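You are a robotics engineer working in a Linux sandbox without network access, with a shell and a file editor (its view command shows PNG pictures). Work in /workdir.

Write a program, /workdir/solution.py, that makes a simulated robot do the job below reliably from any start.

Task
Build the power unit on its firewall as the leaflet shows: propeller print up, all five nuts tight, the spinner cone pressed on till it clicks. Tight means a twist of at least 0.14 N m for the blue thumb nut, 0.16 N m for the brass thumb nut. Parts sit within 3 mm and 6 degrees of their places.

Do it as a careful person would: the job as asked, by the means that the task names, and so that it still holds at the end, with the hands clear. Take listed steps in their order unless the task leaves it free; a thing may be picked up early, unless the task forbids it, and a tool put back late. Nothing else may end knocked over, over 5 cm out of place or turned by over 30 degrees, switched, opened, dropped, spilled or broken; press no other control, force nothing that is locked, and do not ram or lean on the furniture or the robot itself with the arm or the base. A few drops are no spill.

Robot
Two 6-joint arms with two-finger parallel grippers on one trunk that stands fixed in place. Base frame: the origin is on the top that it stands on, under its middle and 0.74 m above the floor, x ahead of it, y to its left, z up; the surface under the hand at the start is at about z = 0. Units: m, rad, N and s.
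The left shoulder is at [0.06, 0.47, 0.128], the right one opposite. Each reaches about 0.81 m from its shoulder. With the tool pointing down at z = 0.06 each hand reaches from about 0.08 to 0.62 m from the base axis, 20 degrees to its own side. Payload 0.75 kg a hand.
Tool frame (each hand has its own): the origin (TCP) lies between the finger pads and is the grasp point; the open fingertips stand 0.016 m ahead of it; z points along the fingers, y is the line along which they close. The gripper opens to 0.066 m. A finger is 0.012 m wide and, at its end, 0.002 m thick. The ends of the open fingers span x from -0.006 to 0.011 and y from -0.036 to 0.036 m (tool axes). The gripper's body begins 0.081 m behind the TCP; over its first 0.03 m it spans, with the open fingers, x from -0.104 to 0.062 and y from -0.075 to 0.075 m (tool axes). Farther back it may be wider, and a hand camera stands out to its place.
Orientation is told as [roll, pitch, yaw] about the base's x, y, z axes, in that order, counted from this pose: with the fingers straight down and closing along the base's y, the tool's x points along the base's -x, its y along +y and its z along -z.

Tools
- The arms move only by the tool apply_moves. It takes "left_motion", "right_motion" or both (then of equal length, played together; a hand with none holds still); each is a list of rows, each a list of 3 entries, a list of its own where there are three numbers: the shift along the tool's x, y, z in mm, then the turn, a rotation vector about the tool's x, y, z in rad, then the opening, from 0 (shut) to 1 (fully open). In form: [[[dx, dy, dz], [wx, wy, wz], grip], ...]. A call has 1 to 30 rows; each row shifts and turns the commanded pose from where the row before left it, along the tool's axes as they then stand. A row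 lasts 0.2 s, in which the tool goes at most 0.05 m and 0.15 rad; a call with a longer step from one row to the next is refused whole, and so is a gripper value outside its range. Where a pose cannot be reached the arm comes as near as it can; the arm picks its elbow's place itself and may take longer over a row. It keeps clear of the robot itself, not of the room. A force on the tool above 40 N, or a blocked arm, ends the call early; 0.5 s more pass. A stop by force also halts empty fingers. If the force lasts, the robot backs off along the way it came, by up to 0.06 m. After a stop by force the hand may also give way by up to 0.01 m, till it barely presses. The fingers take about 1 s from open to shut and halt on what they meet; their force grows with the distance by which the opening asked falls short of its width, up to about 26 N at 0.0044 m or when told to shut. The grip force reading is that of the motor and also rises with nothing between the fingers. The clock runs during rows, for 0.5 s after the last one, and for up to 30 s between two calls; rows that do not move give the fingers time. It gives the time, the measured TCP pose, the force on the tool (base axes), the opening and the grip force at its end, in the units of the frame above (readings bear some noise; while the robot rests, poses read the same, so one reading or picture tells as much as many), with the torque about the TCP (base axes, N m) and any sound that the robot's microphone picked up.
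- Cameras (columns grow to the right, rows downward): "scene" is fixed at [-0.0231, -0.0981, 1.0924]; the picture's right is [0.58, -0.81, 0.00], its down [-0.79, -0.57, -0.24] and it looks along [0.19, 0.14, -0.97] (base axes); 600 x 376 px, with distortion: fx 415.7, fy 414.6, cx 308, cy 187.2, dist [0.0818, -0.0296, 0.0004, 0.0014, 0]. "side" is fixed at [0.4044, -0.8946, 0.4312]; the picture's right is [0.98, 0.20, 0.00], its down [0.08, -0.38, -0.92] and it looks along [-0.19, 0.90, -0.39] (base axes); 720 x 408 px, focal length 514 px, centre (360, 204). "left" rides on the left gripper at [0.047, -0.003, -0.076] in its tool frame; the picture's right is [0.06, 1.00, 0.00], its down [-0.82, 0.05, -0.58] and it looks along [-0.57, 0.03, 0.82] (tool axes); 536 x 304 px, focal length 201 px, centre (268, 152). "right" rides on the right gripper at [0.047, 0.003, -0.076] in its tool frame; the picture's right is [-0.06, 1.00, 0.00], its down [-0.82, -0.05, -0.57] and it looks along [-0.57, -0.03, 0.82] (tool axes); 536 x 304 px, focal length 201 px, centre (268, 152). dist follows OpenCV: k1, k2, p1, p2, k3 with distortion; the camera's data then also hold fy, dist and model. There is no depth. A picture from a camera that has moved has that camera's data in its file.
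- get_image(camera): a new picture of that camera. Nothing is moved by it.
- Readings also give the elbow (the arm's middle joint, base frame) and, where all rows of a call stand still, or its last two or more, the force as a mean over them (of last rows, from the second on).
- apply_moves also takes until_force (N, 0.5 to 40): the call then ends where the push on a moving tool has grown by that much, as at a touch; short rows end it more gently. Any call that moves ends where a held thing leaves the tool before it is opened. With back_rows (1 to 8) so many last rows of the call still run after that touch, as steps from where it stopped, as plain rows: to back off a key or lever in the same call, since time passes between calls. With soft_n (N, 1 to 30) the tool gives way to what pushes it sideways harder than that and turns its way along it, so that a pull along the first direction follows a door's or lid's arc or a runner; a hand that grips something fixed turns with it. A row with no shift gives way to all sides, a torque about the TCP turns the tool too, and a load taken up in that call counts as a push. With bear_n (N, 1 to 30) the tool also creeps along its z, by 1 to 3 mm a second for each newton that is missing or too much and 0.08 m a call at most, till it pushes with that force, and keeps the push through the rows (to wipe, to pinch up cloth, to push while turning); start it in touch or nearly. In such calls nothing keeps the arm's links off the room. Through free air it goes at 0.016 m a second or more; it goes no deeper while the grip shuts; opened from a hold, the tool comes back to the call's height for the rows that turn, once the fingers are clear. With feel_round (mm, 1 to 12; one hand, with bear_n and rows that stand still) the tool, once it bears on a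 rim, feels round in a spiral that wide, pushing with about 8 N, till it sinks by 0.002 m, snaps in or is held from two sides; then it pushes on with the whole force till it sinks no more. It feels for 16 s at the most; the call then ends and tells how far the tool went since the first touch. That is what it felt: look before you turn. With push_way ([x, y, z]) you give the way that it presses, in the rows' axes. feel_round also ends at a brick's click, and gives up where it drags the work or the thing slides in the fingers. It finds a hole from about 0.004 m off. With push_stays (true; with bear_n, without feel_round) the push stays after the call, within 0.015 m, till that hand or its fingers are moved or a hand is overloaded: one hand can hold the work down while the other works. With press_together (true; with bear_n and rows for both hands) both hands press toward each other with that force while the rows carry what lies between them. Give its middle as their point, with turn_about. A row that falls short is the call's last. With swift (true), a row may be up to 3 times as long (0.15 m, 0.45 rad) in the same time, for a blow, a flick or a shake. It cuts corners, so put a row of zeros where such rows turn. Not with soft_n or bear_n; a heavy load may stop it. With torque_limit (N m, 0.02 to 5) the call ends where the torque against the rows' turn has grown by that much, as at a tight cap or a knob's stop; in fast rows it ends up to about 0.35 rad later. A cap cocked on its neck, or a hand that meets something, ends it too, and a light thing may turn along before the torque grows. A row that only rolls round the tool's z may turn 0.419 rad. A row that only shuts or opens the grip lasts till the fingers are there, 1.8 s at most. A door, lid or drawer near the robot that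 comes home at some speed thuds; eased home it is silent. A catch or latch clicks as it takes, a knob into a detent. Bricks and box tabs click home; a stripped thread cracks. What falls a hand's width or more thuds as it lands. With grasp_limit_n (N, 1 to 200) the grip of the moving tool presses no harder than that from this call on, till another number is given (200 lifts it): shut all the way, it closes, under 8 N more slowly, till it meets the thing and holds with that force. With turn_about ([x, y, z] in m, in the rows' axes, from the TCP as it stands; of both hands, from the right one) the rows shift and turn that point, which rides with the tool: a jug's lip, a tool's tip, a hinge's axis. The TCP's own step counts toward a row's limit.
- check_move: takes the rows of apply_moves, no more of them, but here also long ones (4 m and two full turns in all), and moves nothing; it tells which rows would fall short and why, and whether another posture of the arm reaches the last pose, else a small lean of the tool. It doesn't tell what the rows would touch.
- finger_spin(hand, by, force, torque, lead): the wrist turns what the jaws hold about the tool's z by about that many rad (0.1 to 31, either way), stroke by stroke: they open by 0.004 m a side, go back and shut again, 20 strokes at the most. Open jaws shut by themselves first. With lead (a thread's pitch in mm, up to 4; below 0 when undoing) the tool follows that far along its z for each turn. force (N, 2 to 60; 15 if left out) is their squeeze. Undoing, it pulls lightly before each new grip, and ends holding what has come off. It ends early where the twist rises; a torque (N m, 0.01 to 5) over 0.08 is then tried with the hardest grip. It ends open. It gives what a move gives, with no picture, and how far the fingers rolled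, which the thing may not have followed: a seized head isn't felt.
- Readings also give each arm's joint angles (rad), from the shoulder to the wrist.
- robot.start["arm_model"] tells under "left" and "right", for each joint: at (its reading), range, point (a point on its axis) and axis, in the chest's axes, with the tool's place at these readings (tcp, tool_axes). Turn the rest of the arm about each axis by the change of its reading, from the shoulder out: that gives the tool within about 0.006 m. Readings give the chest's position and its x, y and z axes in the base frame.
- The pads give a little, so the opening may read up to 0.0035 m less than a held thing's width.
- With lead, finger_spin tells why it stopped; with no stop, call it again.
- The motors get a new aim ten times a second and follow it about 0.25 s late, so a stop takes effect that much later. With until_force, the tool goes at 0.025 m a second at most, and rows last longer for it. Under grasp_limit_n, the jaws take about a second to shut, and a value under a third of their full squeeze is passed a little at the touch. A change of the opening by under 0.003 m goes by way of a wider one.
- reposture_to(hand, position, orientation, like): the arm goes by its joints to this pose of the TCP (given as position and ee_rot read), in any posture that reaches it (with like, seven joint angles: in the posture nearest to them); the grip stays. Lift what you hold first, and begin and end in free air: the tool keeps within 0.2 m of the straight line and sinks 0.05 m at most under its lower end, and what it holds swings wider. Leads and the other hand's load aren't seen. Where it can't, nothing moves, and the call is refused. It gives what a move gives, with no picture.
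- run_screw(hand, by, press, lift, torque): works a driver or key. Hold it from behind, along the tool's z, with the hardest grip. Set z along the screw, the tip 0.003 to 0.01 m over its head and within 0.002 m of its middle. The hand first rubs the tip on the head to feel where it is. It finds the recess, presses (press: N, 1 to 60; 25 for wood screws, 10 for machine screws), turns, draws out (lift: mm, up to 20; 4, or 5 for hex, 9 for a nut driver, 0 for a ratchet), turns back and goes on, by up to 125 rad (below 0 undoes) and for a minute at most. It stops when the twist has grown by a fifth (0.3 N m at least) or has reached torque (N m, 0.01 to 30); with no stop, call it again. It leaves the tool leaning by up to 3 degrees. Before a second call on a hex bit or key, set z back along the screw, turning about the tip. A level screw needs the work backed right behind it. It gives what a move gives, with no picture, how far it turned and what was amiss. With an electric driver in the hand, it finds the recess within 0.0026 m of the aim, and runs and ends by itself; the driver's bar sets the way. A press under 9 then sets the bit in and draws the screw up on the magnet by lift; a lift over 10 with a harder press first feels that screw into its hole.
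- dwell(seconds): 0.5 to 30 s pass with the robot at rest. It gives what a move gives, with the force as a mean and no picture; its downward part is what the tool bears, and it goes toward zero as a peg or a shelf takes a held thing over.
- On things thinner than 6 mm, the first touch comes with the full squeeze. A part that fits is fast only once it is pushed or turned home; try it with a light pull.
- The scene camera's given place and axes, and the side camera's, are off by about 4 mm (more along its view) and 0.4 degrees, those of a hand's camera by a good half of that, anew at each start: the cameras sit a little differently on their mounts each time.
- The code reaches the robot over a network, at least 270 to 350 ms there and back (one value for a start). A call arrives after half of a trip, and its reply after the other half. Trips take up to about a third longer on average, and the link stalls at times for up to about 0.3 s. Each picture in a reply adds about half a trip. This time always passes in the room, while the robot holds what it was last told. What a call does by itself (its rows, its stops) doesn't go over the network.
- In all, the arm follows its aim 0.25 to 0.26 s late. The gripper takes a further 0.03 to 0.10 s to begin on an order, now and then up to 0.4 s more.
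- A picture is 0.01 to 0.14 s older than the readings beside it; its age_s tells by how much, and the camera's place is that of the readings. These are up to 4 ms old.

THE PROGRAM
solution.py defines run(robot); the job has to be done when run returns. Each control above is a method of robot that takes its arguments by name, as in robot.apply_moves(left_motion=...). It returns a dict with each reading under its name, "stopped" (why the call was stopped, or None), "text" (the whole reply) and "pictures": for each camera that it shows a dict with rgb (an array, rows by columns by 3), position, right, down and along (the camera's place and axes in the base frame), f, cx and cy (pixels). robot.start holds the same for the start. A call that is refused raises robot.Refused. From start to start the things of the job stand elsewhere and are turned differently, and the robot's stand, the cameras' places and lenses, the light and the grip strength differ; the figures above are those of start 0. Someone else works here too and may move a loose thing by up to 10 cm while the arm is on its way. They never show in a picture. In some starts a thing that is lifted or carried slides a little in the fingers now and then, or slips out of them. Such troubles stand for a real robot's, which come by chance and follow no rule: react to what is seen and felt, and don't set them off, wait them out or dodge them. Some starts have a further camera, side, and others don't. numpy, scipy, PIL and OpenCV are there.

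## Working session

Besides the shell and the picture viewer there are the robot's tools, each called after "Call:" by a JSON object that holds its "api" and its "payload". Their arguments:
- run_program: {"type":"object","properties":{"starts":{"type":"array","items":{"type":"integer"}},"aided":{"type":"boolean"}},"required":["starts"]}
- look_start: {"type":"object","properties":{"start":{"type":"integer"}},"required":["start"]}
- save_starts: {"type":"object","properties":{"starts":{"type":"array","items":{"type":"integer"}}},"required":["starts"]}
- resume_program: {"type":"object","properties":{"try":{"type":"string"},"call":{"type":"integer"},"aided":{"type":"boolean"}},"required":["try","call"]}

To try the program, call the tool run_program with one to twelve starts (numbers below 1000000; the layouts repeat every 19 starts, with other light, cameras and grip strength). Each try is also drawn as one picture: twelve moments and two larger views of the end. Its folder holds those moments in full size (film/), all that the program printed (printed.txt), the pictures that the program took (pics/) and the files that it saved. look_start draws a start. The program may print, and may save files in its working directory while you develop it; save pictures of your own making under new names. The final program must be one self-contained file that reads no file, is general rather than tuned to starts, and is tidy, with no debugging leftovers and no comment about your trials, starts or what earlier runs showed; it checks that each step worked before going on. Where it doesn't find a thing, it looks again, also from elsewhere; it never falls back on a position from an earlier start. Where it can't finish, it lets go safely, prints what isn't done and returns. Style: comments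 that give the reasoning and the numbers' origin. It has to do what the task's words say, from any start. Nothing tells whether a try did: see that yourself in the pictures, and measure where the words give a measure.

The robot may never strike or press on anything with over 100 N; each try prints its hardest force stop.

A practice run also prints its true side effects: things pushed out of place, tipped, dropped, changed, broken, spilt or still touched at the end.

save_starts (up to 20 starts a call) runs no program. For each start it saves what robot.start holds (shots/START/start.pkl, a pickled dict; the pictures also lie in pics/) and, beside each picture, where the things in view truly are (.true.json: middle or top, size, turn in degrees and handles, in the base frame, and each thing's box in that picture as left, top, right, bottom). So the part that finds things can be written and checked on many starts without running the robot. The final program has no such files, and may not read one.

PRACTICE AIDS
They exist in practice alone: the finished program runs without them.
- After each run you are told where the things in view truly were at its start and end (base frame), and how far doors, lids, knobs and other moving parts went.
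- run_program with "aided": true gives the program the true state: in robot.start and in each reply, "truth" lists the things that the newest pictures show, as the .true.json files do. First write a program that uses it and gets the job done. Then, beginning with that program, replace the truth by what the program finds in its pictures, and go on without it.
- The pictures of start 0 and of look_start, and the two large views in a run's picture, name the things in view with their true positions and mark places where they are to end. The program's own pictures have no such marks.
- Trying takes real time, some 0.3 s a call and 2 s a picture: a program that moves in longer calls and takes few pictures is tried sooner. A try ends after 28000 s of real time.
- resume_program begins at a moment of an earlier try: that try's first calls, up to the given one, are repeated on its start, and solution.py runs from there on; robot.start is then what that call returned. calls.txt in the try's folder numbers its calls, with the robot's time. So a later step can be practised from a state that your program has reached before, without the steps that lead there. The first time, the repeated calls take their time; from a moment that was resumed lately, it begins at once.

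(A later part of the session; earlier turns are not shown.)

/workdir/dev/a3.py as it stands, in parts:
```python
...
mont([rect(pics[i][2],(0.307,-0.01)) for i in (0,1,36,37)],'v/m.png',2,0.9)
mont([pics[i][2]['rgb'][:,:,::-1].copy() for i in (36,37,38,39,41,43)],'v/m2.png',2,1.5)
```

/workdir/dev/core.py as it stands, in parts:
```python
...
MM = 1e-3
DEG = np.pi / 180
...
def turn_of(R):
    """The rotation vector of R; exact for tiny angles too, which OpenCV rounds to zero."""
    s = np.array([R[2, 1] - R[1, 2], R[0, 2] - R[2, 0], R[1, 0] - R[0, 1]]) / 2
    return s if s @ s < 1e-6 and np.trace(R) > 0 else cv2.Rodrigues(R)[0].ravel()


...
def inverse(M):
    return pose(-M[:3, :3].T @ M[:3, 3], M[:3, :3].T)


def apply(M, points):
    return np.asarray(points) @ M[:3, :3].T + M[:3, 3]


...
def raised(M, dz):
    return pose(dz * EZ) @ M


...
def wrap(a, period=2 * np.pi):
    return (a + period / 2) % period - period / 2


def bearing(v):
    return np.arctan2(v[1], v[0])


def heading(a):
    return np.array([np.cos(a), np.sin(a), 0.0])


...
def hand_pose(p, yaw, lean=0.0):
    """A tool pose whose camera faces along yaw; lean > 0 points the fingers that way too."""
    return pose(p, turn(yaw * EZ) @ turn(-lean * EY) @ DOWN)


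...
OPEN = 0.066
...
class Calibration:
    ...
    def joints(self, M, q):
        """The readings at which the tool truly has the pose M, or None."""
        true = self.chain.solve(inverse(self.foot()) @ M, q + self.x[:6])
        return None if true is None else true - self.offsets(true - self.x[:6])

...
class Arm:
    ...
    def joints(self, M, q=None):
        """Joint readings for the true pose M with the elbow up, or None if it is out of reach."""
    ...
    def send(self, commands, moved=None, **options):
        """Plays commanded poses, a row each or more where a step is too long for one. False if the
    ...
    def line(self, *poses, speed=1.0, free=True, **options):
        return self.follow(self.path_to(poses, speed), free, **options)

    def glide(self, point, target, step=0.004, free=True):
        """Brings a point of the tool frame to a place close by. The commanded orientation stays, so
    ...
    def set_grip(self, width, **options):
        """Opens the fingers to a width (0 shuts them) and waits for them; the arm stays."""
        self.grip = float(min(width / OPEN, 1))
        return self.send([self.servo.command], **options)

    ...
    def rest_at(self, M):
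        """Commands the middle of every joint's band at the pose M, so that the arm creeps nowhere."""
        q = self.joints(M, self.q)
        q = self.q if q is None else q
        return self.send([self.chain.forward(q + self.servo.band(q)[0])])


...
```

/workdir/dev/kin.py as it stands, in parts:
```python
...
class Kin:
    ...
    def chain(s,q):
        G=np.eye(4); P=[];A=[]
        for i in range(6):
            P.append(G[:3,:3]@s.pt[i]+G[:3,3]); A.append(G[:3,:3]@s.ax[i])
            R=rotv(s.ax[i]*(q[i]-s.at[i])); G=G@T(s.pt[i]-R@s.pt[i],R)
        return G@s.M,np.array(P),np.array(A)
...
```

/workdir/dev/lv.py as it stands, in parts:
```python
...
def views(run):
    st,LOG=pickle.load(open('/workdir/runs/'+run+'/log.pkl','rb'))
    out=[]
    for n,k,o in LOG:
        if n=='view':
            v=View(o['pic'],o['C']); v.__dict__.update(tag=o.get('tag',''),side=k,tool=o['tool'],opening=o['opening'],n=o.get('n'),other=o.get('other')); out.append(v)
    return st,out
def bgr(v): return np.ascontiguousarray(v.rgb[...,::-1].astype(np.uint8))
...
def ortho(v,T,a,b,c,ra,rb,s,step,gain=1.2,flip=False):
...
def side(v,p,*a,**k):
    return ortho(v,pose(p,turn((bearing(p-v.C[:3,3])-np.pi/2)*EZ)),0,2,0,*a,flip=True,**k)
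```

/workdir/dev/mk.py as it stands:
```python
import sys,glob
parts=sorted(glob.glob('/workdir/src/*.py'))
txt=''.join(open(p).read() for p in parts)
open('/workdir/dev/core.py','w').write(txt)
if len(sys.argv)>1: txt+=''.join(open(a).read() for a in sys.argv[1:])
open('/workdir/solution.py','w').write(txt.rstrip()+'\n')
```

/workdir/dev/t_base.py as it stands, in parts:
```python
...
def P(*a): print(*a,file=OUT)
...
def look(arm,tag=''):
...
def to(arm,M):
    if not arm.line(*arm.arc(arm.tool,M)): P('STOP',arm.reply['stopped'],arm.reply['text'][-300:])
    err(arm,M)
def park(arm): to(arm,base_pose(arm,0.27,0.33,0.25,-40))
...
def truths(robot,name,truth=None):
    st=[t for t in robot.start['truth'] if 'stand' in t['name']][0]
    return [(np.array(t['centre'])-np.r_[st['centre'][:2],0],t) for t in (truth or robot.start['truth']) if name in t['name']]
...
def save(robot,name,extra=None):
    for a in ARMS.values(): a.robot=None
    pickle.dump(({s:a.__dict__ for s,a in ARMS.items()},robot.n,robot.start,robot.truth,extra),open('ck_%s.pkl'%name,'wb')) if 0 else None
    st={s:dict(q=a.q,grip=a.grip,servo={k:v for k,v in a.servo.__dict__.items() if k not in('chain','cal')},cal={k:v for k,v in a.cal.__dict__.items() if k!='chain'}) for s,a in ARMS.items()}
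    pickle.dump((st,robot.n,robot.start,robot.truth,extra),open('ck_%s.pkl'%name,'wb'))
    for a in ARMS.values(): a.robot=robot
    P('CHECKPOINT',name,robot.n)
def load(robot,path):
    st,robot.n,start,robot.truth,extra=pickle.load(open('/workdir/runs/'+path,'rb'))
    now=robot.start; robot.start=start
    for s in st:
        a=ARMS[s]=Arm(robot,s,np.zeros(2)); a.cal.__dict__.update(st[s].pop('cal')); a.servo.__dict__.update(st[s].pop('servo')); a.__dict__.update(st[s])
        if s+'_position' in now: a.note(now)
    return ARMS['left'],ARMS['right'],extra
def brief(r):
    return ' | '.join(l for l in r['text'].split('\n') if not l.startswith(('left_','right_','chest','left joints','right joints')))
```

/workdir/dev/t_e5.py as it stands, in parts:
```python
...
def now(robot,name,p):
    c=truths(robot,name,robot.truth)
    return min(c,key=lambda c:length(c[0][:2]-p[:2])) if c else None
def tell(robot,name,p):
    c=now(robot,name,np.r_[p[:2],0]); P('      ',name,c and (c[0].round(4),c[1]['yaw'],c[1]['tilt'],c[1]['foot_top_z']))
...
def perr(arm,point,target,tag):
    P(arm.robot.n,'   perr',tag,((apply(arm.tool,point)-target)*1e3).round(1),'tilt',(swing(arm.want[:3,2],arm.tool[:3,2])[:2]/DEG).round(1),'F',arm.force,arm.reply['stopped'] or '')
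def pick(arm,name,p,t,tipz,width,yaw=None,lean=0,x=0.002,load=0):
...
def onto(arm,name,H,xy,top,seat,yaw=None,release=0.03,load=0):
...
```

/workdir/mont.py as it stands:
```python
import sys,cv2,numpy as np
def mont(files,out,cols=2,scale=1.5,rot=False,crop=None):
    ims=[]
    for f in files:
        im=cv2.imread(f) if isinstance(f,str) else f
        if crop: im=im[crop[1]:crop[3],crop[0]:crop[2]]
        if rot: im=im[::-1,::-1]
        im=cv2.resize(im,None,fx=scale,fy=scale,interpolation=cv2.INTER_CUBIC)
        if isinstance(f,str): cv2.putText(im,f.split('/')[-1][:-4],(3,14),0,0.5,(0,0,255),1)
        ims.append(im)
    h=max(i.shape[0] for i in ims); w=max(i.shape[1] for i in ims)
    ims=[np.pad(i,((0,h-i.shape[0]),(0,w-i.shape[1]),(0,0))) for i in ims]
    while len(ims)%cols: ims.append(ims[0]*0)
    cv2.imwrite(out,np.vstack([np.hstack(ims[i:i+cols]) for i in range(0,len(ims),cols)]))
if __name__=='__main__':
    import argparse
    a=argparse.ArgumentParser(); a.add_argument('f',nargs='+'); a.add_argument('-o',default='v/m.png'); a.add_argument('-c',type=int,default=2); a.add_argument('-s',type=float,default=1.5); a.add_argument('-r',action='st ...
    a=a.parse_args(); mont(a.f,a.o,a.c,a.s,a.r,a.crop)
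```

View /workdir/v/m.png

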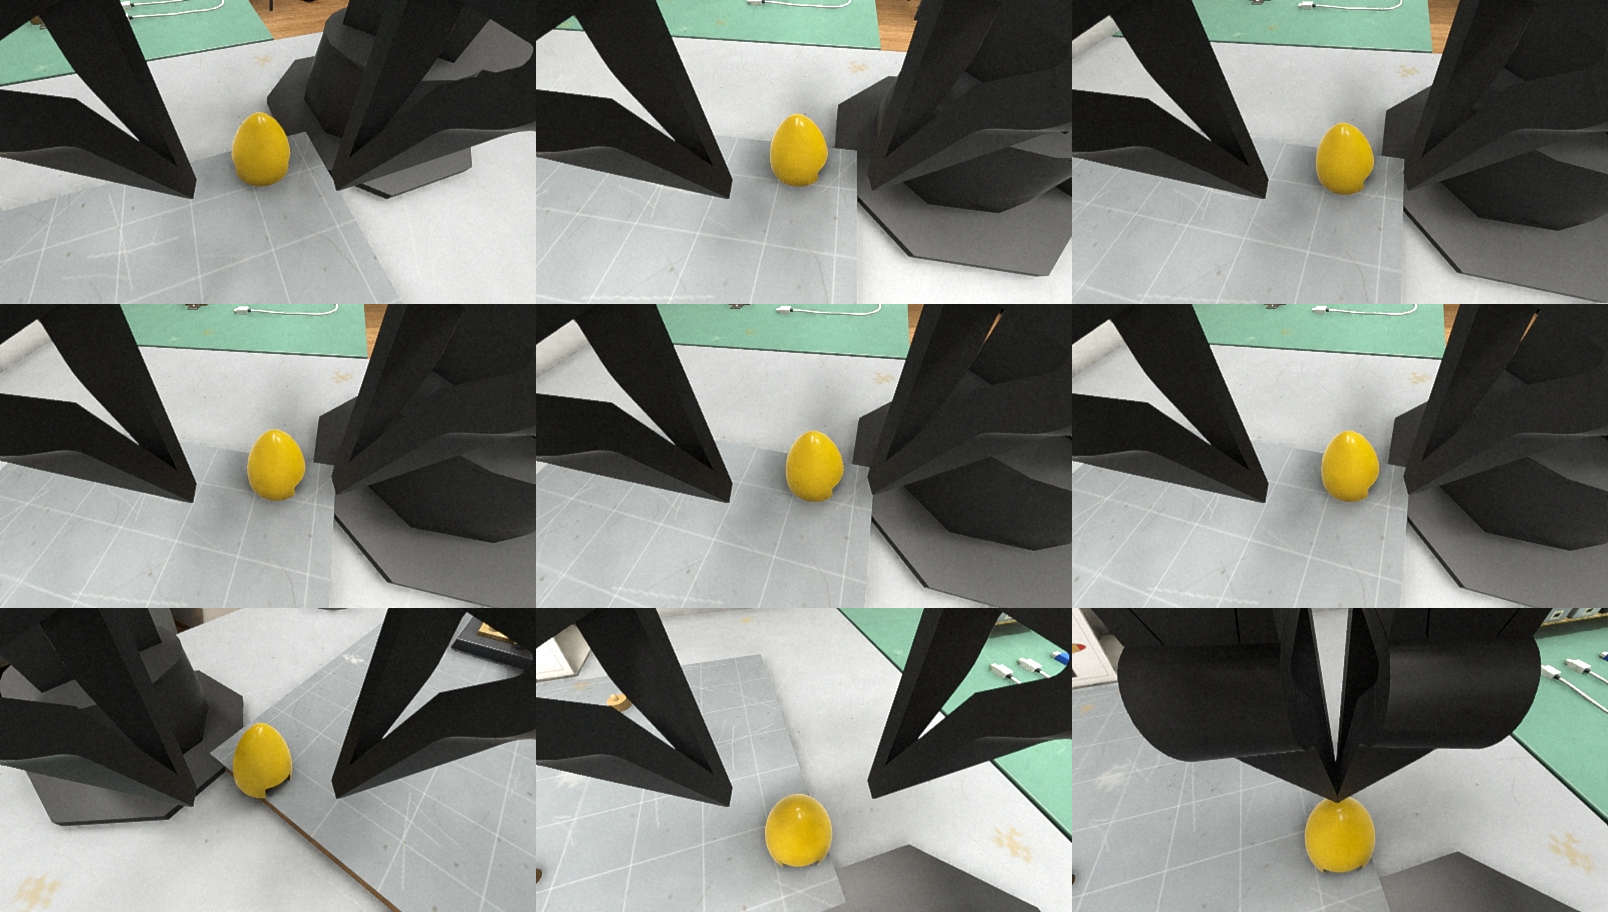

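```bash
cd /workdir; cat > dev/t_e6.py <<'E'
def check(arm,poses):
    rows=[];A=arm.servo.command
    for B in poses:
        rows.append([((B[:3,3]-A[:3,3])@A[:3,:3]/MM).tolist(),turn_of(A[:3,:3].T@B[:3,:3]).tolist(),arm.grip]); A=B
    return arm.robot.check_move(**{arm.side+'_motion':rows})
def go(robot):
    L,R,_=load(robot,'010_start8/ck_brass.pkl'); arm=R
    p,t=truths(robot,'cone')[0]; out=bearing(p-arm.shoulder); foot=t['foot_top_z'][0]
    arm.line(raised(arm.tool,0.02)); arm.set_grip(OPEN)
    to(arm,hand_pose([*(p[:2]+[0.1,0.05]),0.17],out))
    rng=np.random.default_rng(0); sh=arm.chain.points[1]; data=[]
    for k in range(150):
        o=rng.uniform(0,0.8); r=rng.uniform(0.09,0.2); yaw=o+rng.uniform(-2.6,2.6); lean=rng.choice([0,0,rng.uniform(-0.6,0.6)]); z=rng.uniform(0.015,0.2)
        far=hand_pose([*(sh+0.3*heading(o))[:2],z+0.03],yaw,lean); near=hand_pose([*(sh+r*heading(o))[:2],z],yaw,lean)
        res=check(arm,[far,near]); data.append((far,near,res))
        if k<3: P(res)
    pickle.dump(data,open('check.pkl','wb'))
    def spy(yaw,back,z,lean):
        M=hand_pose(np.r_[(p-back*heading(yaw))[:2],z],yaw,lean*DEG)
        if arm.joints(M) is None: P('no',yaw,back); return
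        to(arm,M); look(arm,'cone')
    H=pick(arm,'cone',p,t,0.012,0.066,lambda t:out+wrap(t['yaw']*DEG-out,np.pi),x=0.003,lean=-18*DEG)
    P('opening',arm.opening)
    xy=np.array([0.03,-0.22]); onto(arm,'cone',H,xy,0.02,0.012,yaw=np.pi/2,release=0.066); arm.line(raised(arm.tool,0.06)); look(arm)
    p,t=now(robot,'cone',np.r_[xy,0]); out=bearing(p-arm.shoulder)
    for dy,back,z,lean in ((-30,0.05,0.08,0),(0,0.03,0.08,25),(45,0.02,0.08,25),(90,0.05,0.09,0),(60,0.0,0.1,0)):
        spy(out+dy*DEG,back,z,lean)
    H=pick(arm,'cone',p,t,0.012,0.066,lambda t:out+wrap(t['yaw']*DEG-out,np.pi),x=0.003,lean=10*DEG)
    P('opening',arm.opening); save(robot,'cone0',H)
    at=onto(arm,'cone',H,np.zeros(2),0.137,None,yaw=np.pi/2); pt=H[:3,3]
    for z in (0.128,0.122,0.118,0.114,0.111,0.108,0.105,0.102,0.099,0.096):
        g=np.r_[0,0,z]; ok=arm.glide(pt,g,free=False); perr(arm,pt,g,'z%.3f'%z); P(brief(arm.reply),arm.opening); look(arm,'press'); tell(robot,'cone',g)
        if not ok or 'click' in arm.reply['text'] or arm.force[2]>25: break
    save(robot,'cone1',H)
    if 'click' not in arm.reply['text']:
        for n in (10,20,30):
            arm.send([arm.servo.command]*8,bear_n=n); P(n,brief(arm.reply),arm.force); look(arm,'bear'); tell(robot,'cone',g)
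            if 'click' in arm.reply['text']: break
    arm.rest_at(arm.tool); arm.set_grip(OPEN); arm.line(raised(arm.tool,0.04)); look(arm,'done'); tell(robot,'cone',g)
    park(arm); look(arm,'done')
E
python3 dev/mk.py dev/t_base.py dev/t_e5.py dev/t_e6.py
```

```text
(no output)
```

Call:
{"api": "resume_program", "payload": {"try": "010_start8", "call": 450, "aided": true}}

```text
start 8: the program ran to its end; ended at 1019 s after 235 calls; force stops 0; side effects: none; picture: runs/012_start8/film.png
truly, at the start (base frame, m): motor spacer middle [0.201, 0.383, 0.025], turned 170.0 degrees; motor spacer middle [0.148, 0.279, 0.025], turned -151.0 degrees; motor spacer middle [0.206, 0.277, 0.025], turned 85.0 degrees; motor spacer middle [0.2, 0.008, 0.025], turned 157.0 degrees; electric motor middle [0.411, 0.201, 0.051], turned -74.0 degrees; spinner backplate middle [0.217, -0.16, 0.024], turned -90.0 degrees; wooden propeller middle [0.397, -0.27, 0.028], turned -84.0 degrees; propeller washer middle [0.217, -0.245, 0.024], turned -90.0 degrees; blue thumb nut middle [0.411, 0.396, 0.018], turned -55.0 degrees; blue thumb nut middle [0.272, 0.358, 0.018], turned -152.0 degrees; blue thumb nut middle [0.193, 0.103, 0.018], turned 91.0 degrees; blue thumb nut middle [0.282, 0.204, 0.018], turned -101.0 degrees; brass thumb nut middle [0.341, -0.246, 0.018], turned 99.0 degrees; spinner cone middle [0.193, -0.432, 0.04], turned -13.0 degrees; firewall stand middle [0.327, -0.01, 0.044], turned -90.0 degrees; power unit project board middle [0.307, -0.01, 0.014], turned -90.0 degrees
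truly, at the end (base frame, m): motor spacer middle [0.365, 0.028, 0.046], turned 145.0 degrees; motor spacer middle [0.29, 0.028, 0.046], turned -147.0 degrees; motor spacer middle [0.364, -0.045, 0.046], turned 157.0 degrees; motor spacer middle [0.291, -0.046, 0.046], turned 167.0 degrees; electric motor middle [0.327, -0.009, 0.098], turned -90.0 degrees; spinner backplate middle [0.328, -0.009, 0.105], turned -88.0 degrees; wooden propeller middle [0.328, -0.009, 0.112], turned -82.0 degrees; propeller washer middle [0.327, -0.009, 0.119], turned -81.0 degrees; blue thumb nut middle [0.29, 0.028, 0.069], turned -134.0 degrees; blue thumb nut middle [0.364, 0.028, 0.069], turned 150.0 degrees; blue thumb nut middle [0.193, 0.103, 0.018], turned 90.0 degrees; blue thumb nut middle [0.282, 0.204, 0.018], turned -101.0 degrees; brass thumb nut middle [0.327, -0.009, 0.127], turned 118.0 degrees; spinner cone middle [0.328, -0.009, 0.135], turned 89.0 degrees; firewall stand middle [0.327, -0.009, 0.044], turned -90.0 degrees; power unit project board middle [0.307, -0.01, 0.014], turned -90.0 degrees
```

```bash
cd /workdir; cut -c1-420 runs/012_start8/out.txt
```

```text
453    err  [-2.2 -2.2  1.2] [ 1.5 -0.5 -0.2] F [6.8, 1.8, 3.3] open 0.0659 [-0.1  -0.23  0.87] 
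{'stopped': None, 'text': 'every row is in reach', 'every row is in reach': '', 'truth': [{'name': 'motor spacer', 'centre': [0.365, 0.028, 0.046], 'size': [0.013, 0.013, 0.025], 'yaw': 145.0, 'tilt': 0, 'foot_top_z': [0.034, 0.059]}, {'name': 'motor spacer', 'centre': [0.29, 0.028, 0.046], 'size': [0.013, 0.013, 0.025], 'yaw': -147.0, 'tilt': 0, 'foot_top_z': [0.034, 0.059]}, {'name': 'motor spacer', 'centre': [0.36
{'stopped': None, 'text': 'every row is in reach', 'every row is in reach': '', 'truth': [{'name': 'motor spacer', 'centre': [0.365, 0.028, 0.046], 'size': [0.013, 0.013, 0.025], 'yaw': 145.0, 'tilt': 0, 'foot_top_z': [0.034, 0.059]}, {'name': 'motor spacer', 'centre': [0.29, 0.028, 0.046], 'size': [0.013, 0.013, 0.025], 'yaw': -147.0, 'tilt': 0, 'foot_top_z': [0.034, 0.059]}, {'name': 'motor spacer', 'centre': [0.36
{'stopped': None, 'text': 'every row is in reach', 'every row is in reach': '', 'truth': [{'name': 'motor spacer', 'centre': [0.365, 0.028, 0.046], 'size': [0.013, 0.013, 0.025], 'yaw': 145.0, 'tilt': 0, 'foot_top_z': [0.034, 0.059]}, {'name': 'motor spacer', 'centre': [0.29, 0.028, 0.046], 'size': [0.013, 0.013, 0.025], 'yaw': -147.0, 'tilt': 0, 'foot_top_z': [0.034, 0.059]}, {'name': 'motor spacer', 'centre': [0.36
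604    err  [-2.  -1.2  1.4] [ 1.4 -0.5  0.3] F [4.0, 1.2, 0.1] open 0.0659 [-0.17 -0.28  0.95] 
606    err up [0.5 1.9 0.2] [ 1.3 -0.6 -0.1] F [-0.6, 0.9, 5.4] open 0.0659 [-0.18 -0.24  0.96] 
607 right look pre cone True 141/160 True [-0.4  0.4  0.1] [0.01 0.01 0.01]
608    perr g1 [-0.8  3.  -0.1] tilt [ 0.9 -0.2] F [ 1.3 -0.4  3.9] 
609    perr g2 [0.1 2.7 0.4] tilt [ 0.8 -0.1] F [-0.2  0.2  4.5] 
610    err shut [ 0.1  2.1 -0.1] [ 1.3 -0.2  0.4] F [1.0, 0.7, 6.0] open 0.0474 [-0.19 -0.19  0.99] 
held cone [-1.01844726 -2.66608257 27.14550568] force 32.0
612 right look lift cone True 159/180 True [ 0.2  0.4 -0.1] [-0.03 -0.03 -0.  ]
opening 0.0474
613    err  [ 0.9 -0.1 -0.4] [ 0.4 -0.1 -0.5] F [-5.2, -6.1, 0.6] open 0.0474 [-0.23 -0.13  0.97] 
614 right look over cone True 102/134 True [-0.2  0.1  0. ] [-0.02  0.02  0.01]
615    err z12 [0.7 1.4 1.7] [ 0.4  0.2 -0.1] F [1.1, 1.0, 2.9] open 0.0474 [-0.22 -0.09  0.92] 
616    perr z0.007 [0.3 1.2 1.5] tilt [0.4 0.2] F [0.5 2.2 3.2] 
617    perr z0.003 [0.4 1.5 2. ] tilt [0.6 0.1] F [1.6 2.1 4.5] 
618 right look near cone True 82/109 True [-0.1  0.   0.1] [-0.    0.01  0.  ]
619    perr z0.012 [2.4 3.  7.9] tilt [ 1.6 -0.6] F [ 2.4 -0.1 13.5] 
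620 right look stuck cone True 66/101 True [-0.1  0.4 -0.1] [-0.01  0.01  0.  ]
t: 925.4 | the right tool went since the first touch: [0.0075, -0.0019, 0.0081]
621    perr felt [ 9.8 -0.5 15.9] tilt [-1.8 -0.2] F [-0.99 -1.06  7.03] 
622 right look in cone True 78/106 True [-0.2 -0.   0.1] [-0.01  0.01  0.  ]
626 right look after cone True 119/148 True [-0.1 -0.1  0.3] [-0.    0.01  0.01]
       cone (array([ 0.041, -0.219,  0.04 ]), 88.0, 0, [0.012, 0.068])
628 right look  True 222/267 True [ 0.1 -0.  -0. ] [-0.01 -0.01  0.01]
629    err  [0.2 1.  2.4] [ 0.5 -0.3  0.3] F [5.0, 4.9, -1.1] open 0.0656 [-0.22 -0.06  0.66] 
630 right look cone True 145/169 True [-0.2  0.1  0.2] [-0.01  0.01 -0.  ]
631    err  [-0.   1.1  1.6] [ 0.5 -0.2  0.1] F [5.4, 3.7, -1.4] open 0.0656 [-0.22 -0.05  0.67] 
632 right look cone True 127/144 True [-0.1  0.2  0.2] [0.02 0.   0.03]
633    err  [0.4 0.6 1. ] [ 0.4 -0.3 -0. ] F [-7.3, -1.5, -1.9] open 0.0656 [-0.19 -0.07  0.72] 
634 right look cone True 181/215 True [-0.2  0.2  0. ] [-0.02  0.01  0.  ]
635    err  [ 0.4 -0.4  1.7] [ 0.6  0.  -0.5] F [-7.2, -4.5, -1.8] open 0.0656 [-0.15 -0.07  0.76] 
636 right look cone True 218/274 True [-0.1  0.1  0.1] [ 0.01 -0.01  0.  ]
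637    err  [1.3 0.4 1.2] [ 0.2 -0.3  0.2] F [4.3, 3.3, -1.8] open 0.0656 [-0.14 -0.07  0.76] 
638 right look cone True 251/306 True [-0.  0. -0.] [-0.02 -0.01 -0.01]
639    err  [-0.7 -0.1 -0.7] [-0.2 -0.3  0.5] F [0.0, -0.1, -5.2] open 0.0656 [-0.14 -0.05  0.79] 
641    err up [ 0.8 -0.   0.3] [ 0.3 -0.   0.1] F [1.7, 0.4, 3.6] open 0.0656 [-0.14 -0.02  0.79] 
642 right look pre cone True 206/247 True [ 0.1 -0.   0.1] [ 0.   -0.   -0.01]
643    perr g1 [ 0.1 -0.1  0.8] tilt [ 0.2 -0. ] F [1.4 1.4 4.1] 
644    perr g2 [-0.1 -0.3  1.3] tilt [ 0.2 -0. ] F [2.2 0.8 3.7] 
645    err shut [-0.3 -1.2  0.2] [ 0.1 -0.   0. ] F [0.3, -0.1, 8.7] open 0.0474 [-0.12 -0.02  0.7 ] 
held cone [ 3.98865149 -0.23270681 28.17560182] force 32.3
647 right look lift cone True 152/160 True [ 0.1 -0.  -0.1] [-0.01 -0.01  0.  ]
opening 0.0474
CHECKPOINT cone0 647
648    err  [ 1.4 -0.1 -2.4] [-0.3  0.1 -0.3] F [-7.2, -12.2, -6.3] open 0.0474 [-0.16 -0.03  0.8 ] 
649 right look over cone True 178/197 True [-0.2 -0.2 -0.1] [-0.01  0.01 -0.  ]
650    err z12 [ 0.5  0.2 -4.7] [-0.7  0.  -0.1] F [8.2, 13.3, 4.2] open 0.0474 [-0.15 -0.03  0.79] 
651    perr z0.007 [ 0.  -0.2 -4.2] tilt [-0.7  0. ] F [ 9.2 13.   2.6] 
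652    perr z0.003 [-0.3 -0.3 -4.1] tilt [-0.7  0. ] F [ 8.9 12.   2.4] 
653 right look near cone True 208/228 True [-0.2 -0.1 -0.1] [-0.    0.   -0.01]
654    perr z0.128 [-0.   0.3 -3.3] tilt [-0.7 -0.1] F [ 7.9 11.7  2.7] 
t: 980.5 0.0474
655 right look press True 212/230 True [-0.2 -0.1  0. ] [ 0.   -0.    0.01]
       cone (array([0.   , 0.   , 0.153]), 90.0, 1, [0.125, 0.182])
656    perr z0.122 [0.4 1.  0. ] tilt [-0.4 -0.3] F [6.6 9.3 2.7] 
t: 982.3 0.0474
657 right look press True 217/237 True [-0.2 -0.2  0.1] [ 0.   -0.   -0.01]
       cone (array([0.   , 0.001, 0.15 ]), 90.0, 1, [0.122, 0.179])
658    perr z0.118 [0.4 0.5 0.5] tilt [-0.4 -0.3] F [3.1 4.9 1. ] 
t: 984.4 0.0474
659 right look press True 213/232 True [-0.1 -0.2  0.1] [ 0.01 -0.01 -0.01]
       cone (array([0.   , 0.001, 0.147]), 90.0, 1, [0.118, 0.175])
660    perr z0.114 [ 0.3 -0.  -0.5] tilt [-0.4 -0.3] F [6.9 9.9 2.7] 
t: 986.5 0.0474
661 right look press True 219/236 True [-0.2 -0.1 -0.1] [ 0. -0. -0.]
       cone (array([0.   , 0.   , 0.142]), 90.0, 1, [0.114, 0.17])
662    perr z0.111 [0.5 0.4 1.2] tilt [-0.3 -0.4] F [5.9 9.1 3.3] 
t: 988.4 0.0474
663 right look press True 221/239 True [-0.1  0.   0.1] [ 0.02 -0.01 -0.01]
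       cone (array([0.   , 0.001, 0.141]), 90.0, 1, [0.112, 0.169])
664    perr z0.108 [-0.1  0.   1.5] tilt [-0.2 -0.4] F [5.7 9.3 1.3] 
t: 990.4 0.0474
665 right look press True 219/238 True [-0.1 -0.1 -0.1] [ 0.   -0.   -0.01]
       cone (array([0.   , 0.   , 0.138]), 90.0, 1, [0.109, 0.166])
666    perr z0.105 [-0.1 -0.   1.6] tilt [ 0.  -0.4] F [ 5.9 10.2  5.4] 
t: 992.5 | heard: snap 0.0474
667 right look press True 210/231 True [-0.2 -0.2 -0.1] [-0. -0. -0.]
       cone (array([0.   , 0.   , 0.135]), 90.0, 1, [0.107, 0.164])
668    perr z0.102 [-0.1 -0.   4.6] tilt [ 0.5 -0.7] F [5.5 8.9 8.8] 
t: 994.6 0.0474
669 right look press True 217/237 True [-0.  -0.1  0.1] [ 0.01 -0.01 -0.  ]
       cone (array([-0.001,  0.   ,  0.135]), 90.0, 1, [0.107, 0.164])
670    perr z0.099 [-0.1  0.6  7.7] tilt [ 1.4 -1.2] F [ 4.1  6.8 13.6] 
t: 996.7 0.0474
671 right look press True 210/227 True [ 0.3 -0.1  0. ] [ 0.01 -0.02 -0.02]
       cone (array([-0.001,  0.001,  0.135]), 90.0, 2, [0.106, 0.164])
672    perr z0.096 [-0.1  1.4 10.9] tilt [ 2.3 -1.7] F [ 2.8  3.6 17.2] 
t: 998.9 0.0474
673 right look press True 207/226 True [-0.  -0.1  0.1] [ 0.01 -0.   -0.03]
       cone (array([-0.001,  0.001,  0.135]), 90.0, 2, [0.106, 0.164])
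CHECKPOINT cone1 673
10 t: 1002.0 [ 2.23  3.04 13.82]
675 right look bear True 201/220 True [-0.1 -0.   0.1] [ 0.01 -0.   -0.02]
       cone (array([-0.001,  0.001,  0.135]), 90.0, 2, [0.106, 0.164])
20 t: 1005.0 [ 0.39 -0.98 21.26]
677 right look bear True 193/213 True [ 0.2 -0.2 -0.1] [-0.   -0.02 -0.03]
       cone (array([0.   , 0.002, 0.135]), 90.0, 1, [0.106, 0.164])
30 t: 1008.1 [-3.43 -8.24 29.33]
679 right look bear True 184/207 True [ 0.1 -0.3  0.1] [-0.01 -0.01 -0.04]
       cone (array([0.   , 0.002, 0.135]), 90.0, 1, [0.107, 0.163])
683 right look done True 262/283 True [-0.2 -0.1  0.1] [0.01 0.01 0.01]
       cone (array([0.001, 0.001, 0.135]), 89.0, 0, [0.107, 0.163])
684    err  [-2.4 -0.6  3.5] [ 2.2 -1.3  0.1] F [5.3, 4.0, 2.8] open 0.0659 [-0.15 -0.12  0.59] 
685 right look done True 290/320 True [-0.   0.3 -0.1] [ 0.01 -0.   -0.01]
```

```bash
cd /workdir; cat > dev/c3.py <<'E'
from lv import *
D=pickle.load(open('runs/012_start8/check.pkl','rb'))
import re,collections
c=collections.Counter(re.sub(r'[\d.]+','#',r['text'])[:200] for a,b,r in D)
for k,n in c.most_common(): print(n,k)
st,V=views('012_start8')
ims=[]
for v in V:
    if v.tag=='cone':
        p=np.array([0.041,-0.219,0.012]); ims.append(side(v,p,(-40,40),(-15,70),4,10))
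mont(ims,'v/m1.png',5,1)
mont([bgr(v) for v in V if v.tag in('lift cone','near cone','done','stuck cone','over cone')]+[bgr(V[-8])],'v/m2.png',3,1,rot=True)
E
timeout 200 python3 dev/c3.py
```

```text
102 every row is in reach
28 right hand would fall short: row # (row #: the arm would meet the robot's body; short by # m and # rad; no clear posture reaches the last pose from here)
17 right hand would fall short: row # (row #: the arm would meet the robot's body; short by # m and # rad; no clear posture reaches the last pose from here; it does with the tool turned by [-#, #, #] rad
2 right hand would fall short: row # (row #: the arm would meet the robot's body; short by # m and # rad; no clear posture reaches the last pose from here; it does with the tool turned by [-#, #, -#] ra
1 right hand would fall short: row # (row #: the arm would meet the robot's body; short by # m and # rad; no clear posture reaches the last pose from here; it does with the tool turned by [-#, -#, #] ra
```

View /workdir/v/m1.png

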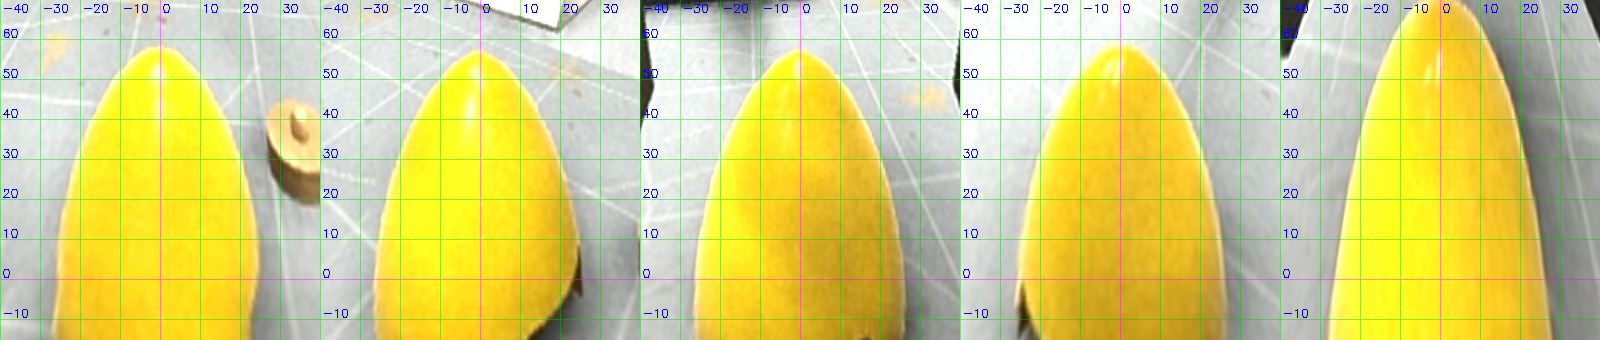

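View /workdir/v/m2.png

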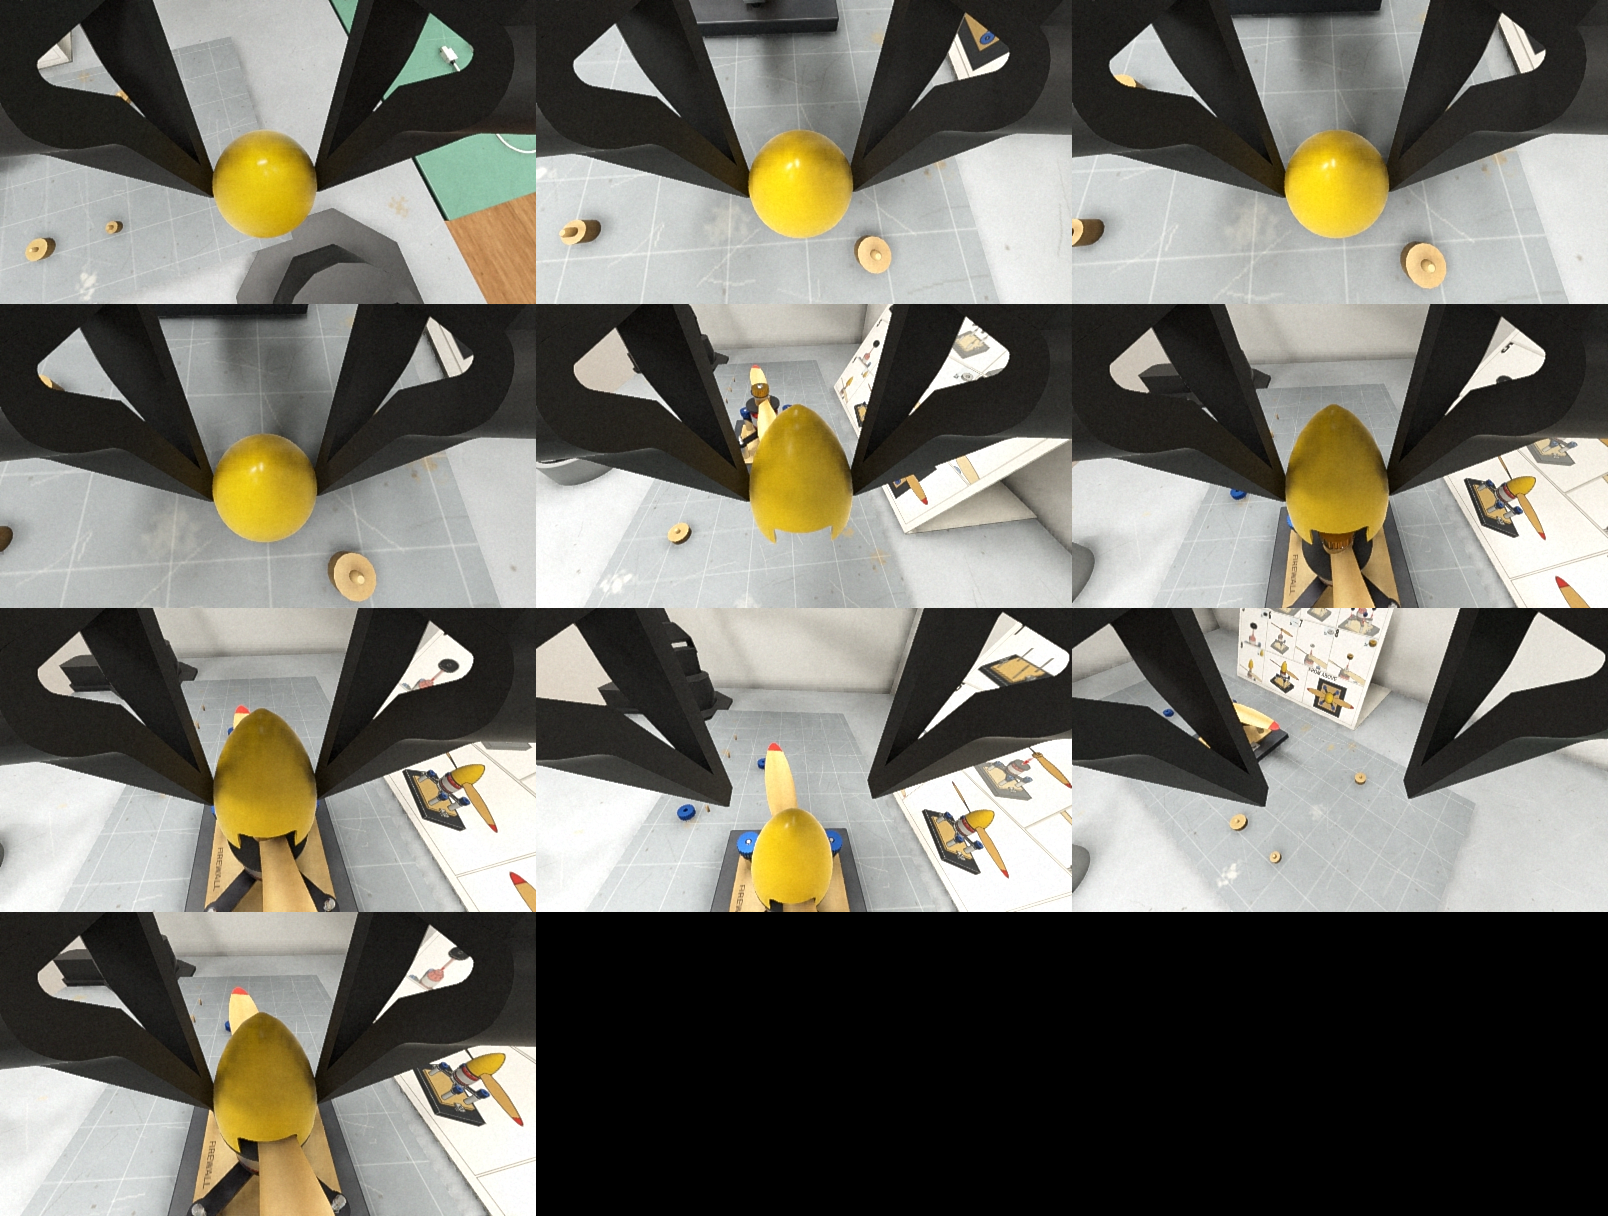

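```bash
cd /workdir; cat > dev/c3.py <<'E'
from lv import *
st,V=views('005_start20')
for i,v in enumerate(V): print(i,v.side,v.tag,end=' | ')
print()
ims=[]
for v in V:
    if 'hand' in v.tag or 'other' in v.tag:
        T=v.other['left' if v.side=='right' else 'right']
        c=apply(inverse(T),v.C[:3,3]); print(v.tag,c)
        if abs(c[1])>abs(c[0]): ims.append(ortho(v,T,0,2,0,(-150,100),(-240,30),2.2,20,gain=2.5))
        else: ims.append(ortho(v,T,1,2,-90 if c[0]<0 else 40,(-125,125),(-240,30),2.2,20,gain=2.5))
mont(ims[:6],'v/m1.png',3,1)
E
timeout 200 python3 dev/c3.py
```

```text
0 left  | 1 left  | 2 left  | 3 left  | 4 left  | 5 left  | 6 right  | 7 right  | 8 right  | 9 right  | 10 right  | 11 right  | 12 left spacer | 13 left spacer | 14 left spacer | 15 left blue | 16 left blue | 17 left blue | 18 left electric | 19 left electric | 20 left electric | 21 left stand | 22 left stand | 23 left stand | 24 right backplate | 25 right backplate | 26 right backplate | 27 right washer | 28 right washer | 29 right washer | 30 right wooden | 31 right wooden | 32 right wooden | 33 right brass | 34 right brass | 35 right brass | 36 right cone | 37 right cone | 38 right cone | 39 left self | 40 right hand | 41 left self | 42 right hand | 43 left self | 44 right hand | 45 left self | 46 right hand | 
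hand [-0.24 -0.    0.03]
hand [-0.   -0.24  0.03]
hand [-0.   -0.24  0.02]
hand [-0.24 -0.    0.03]
```

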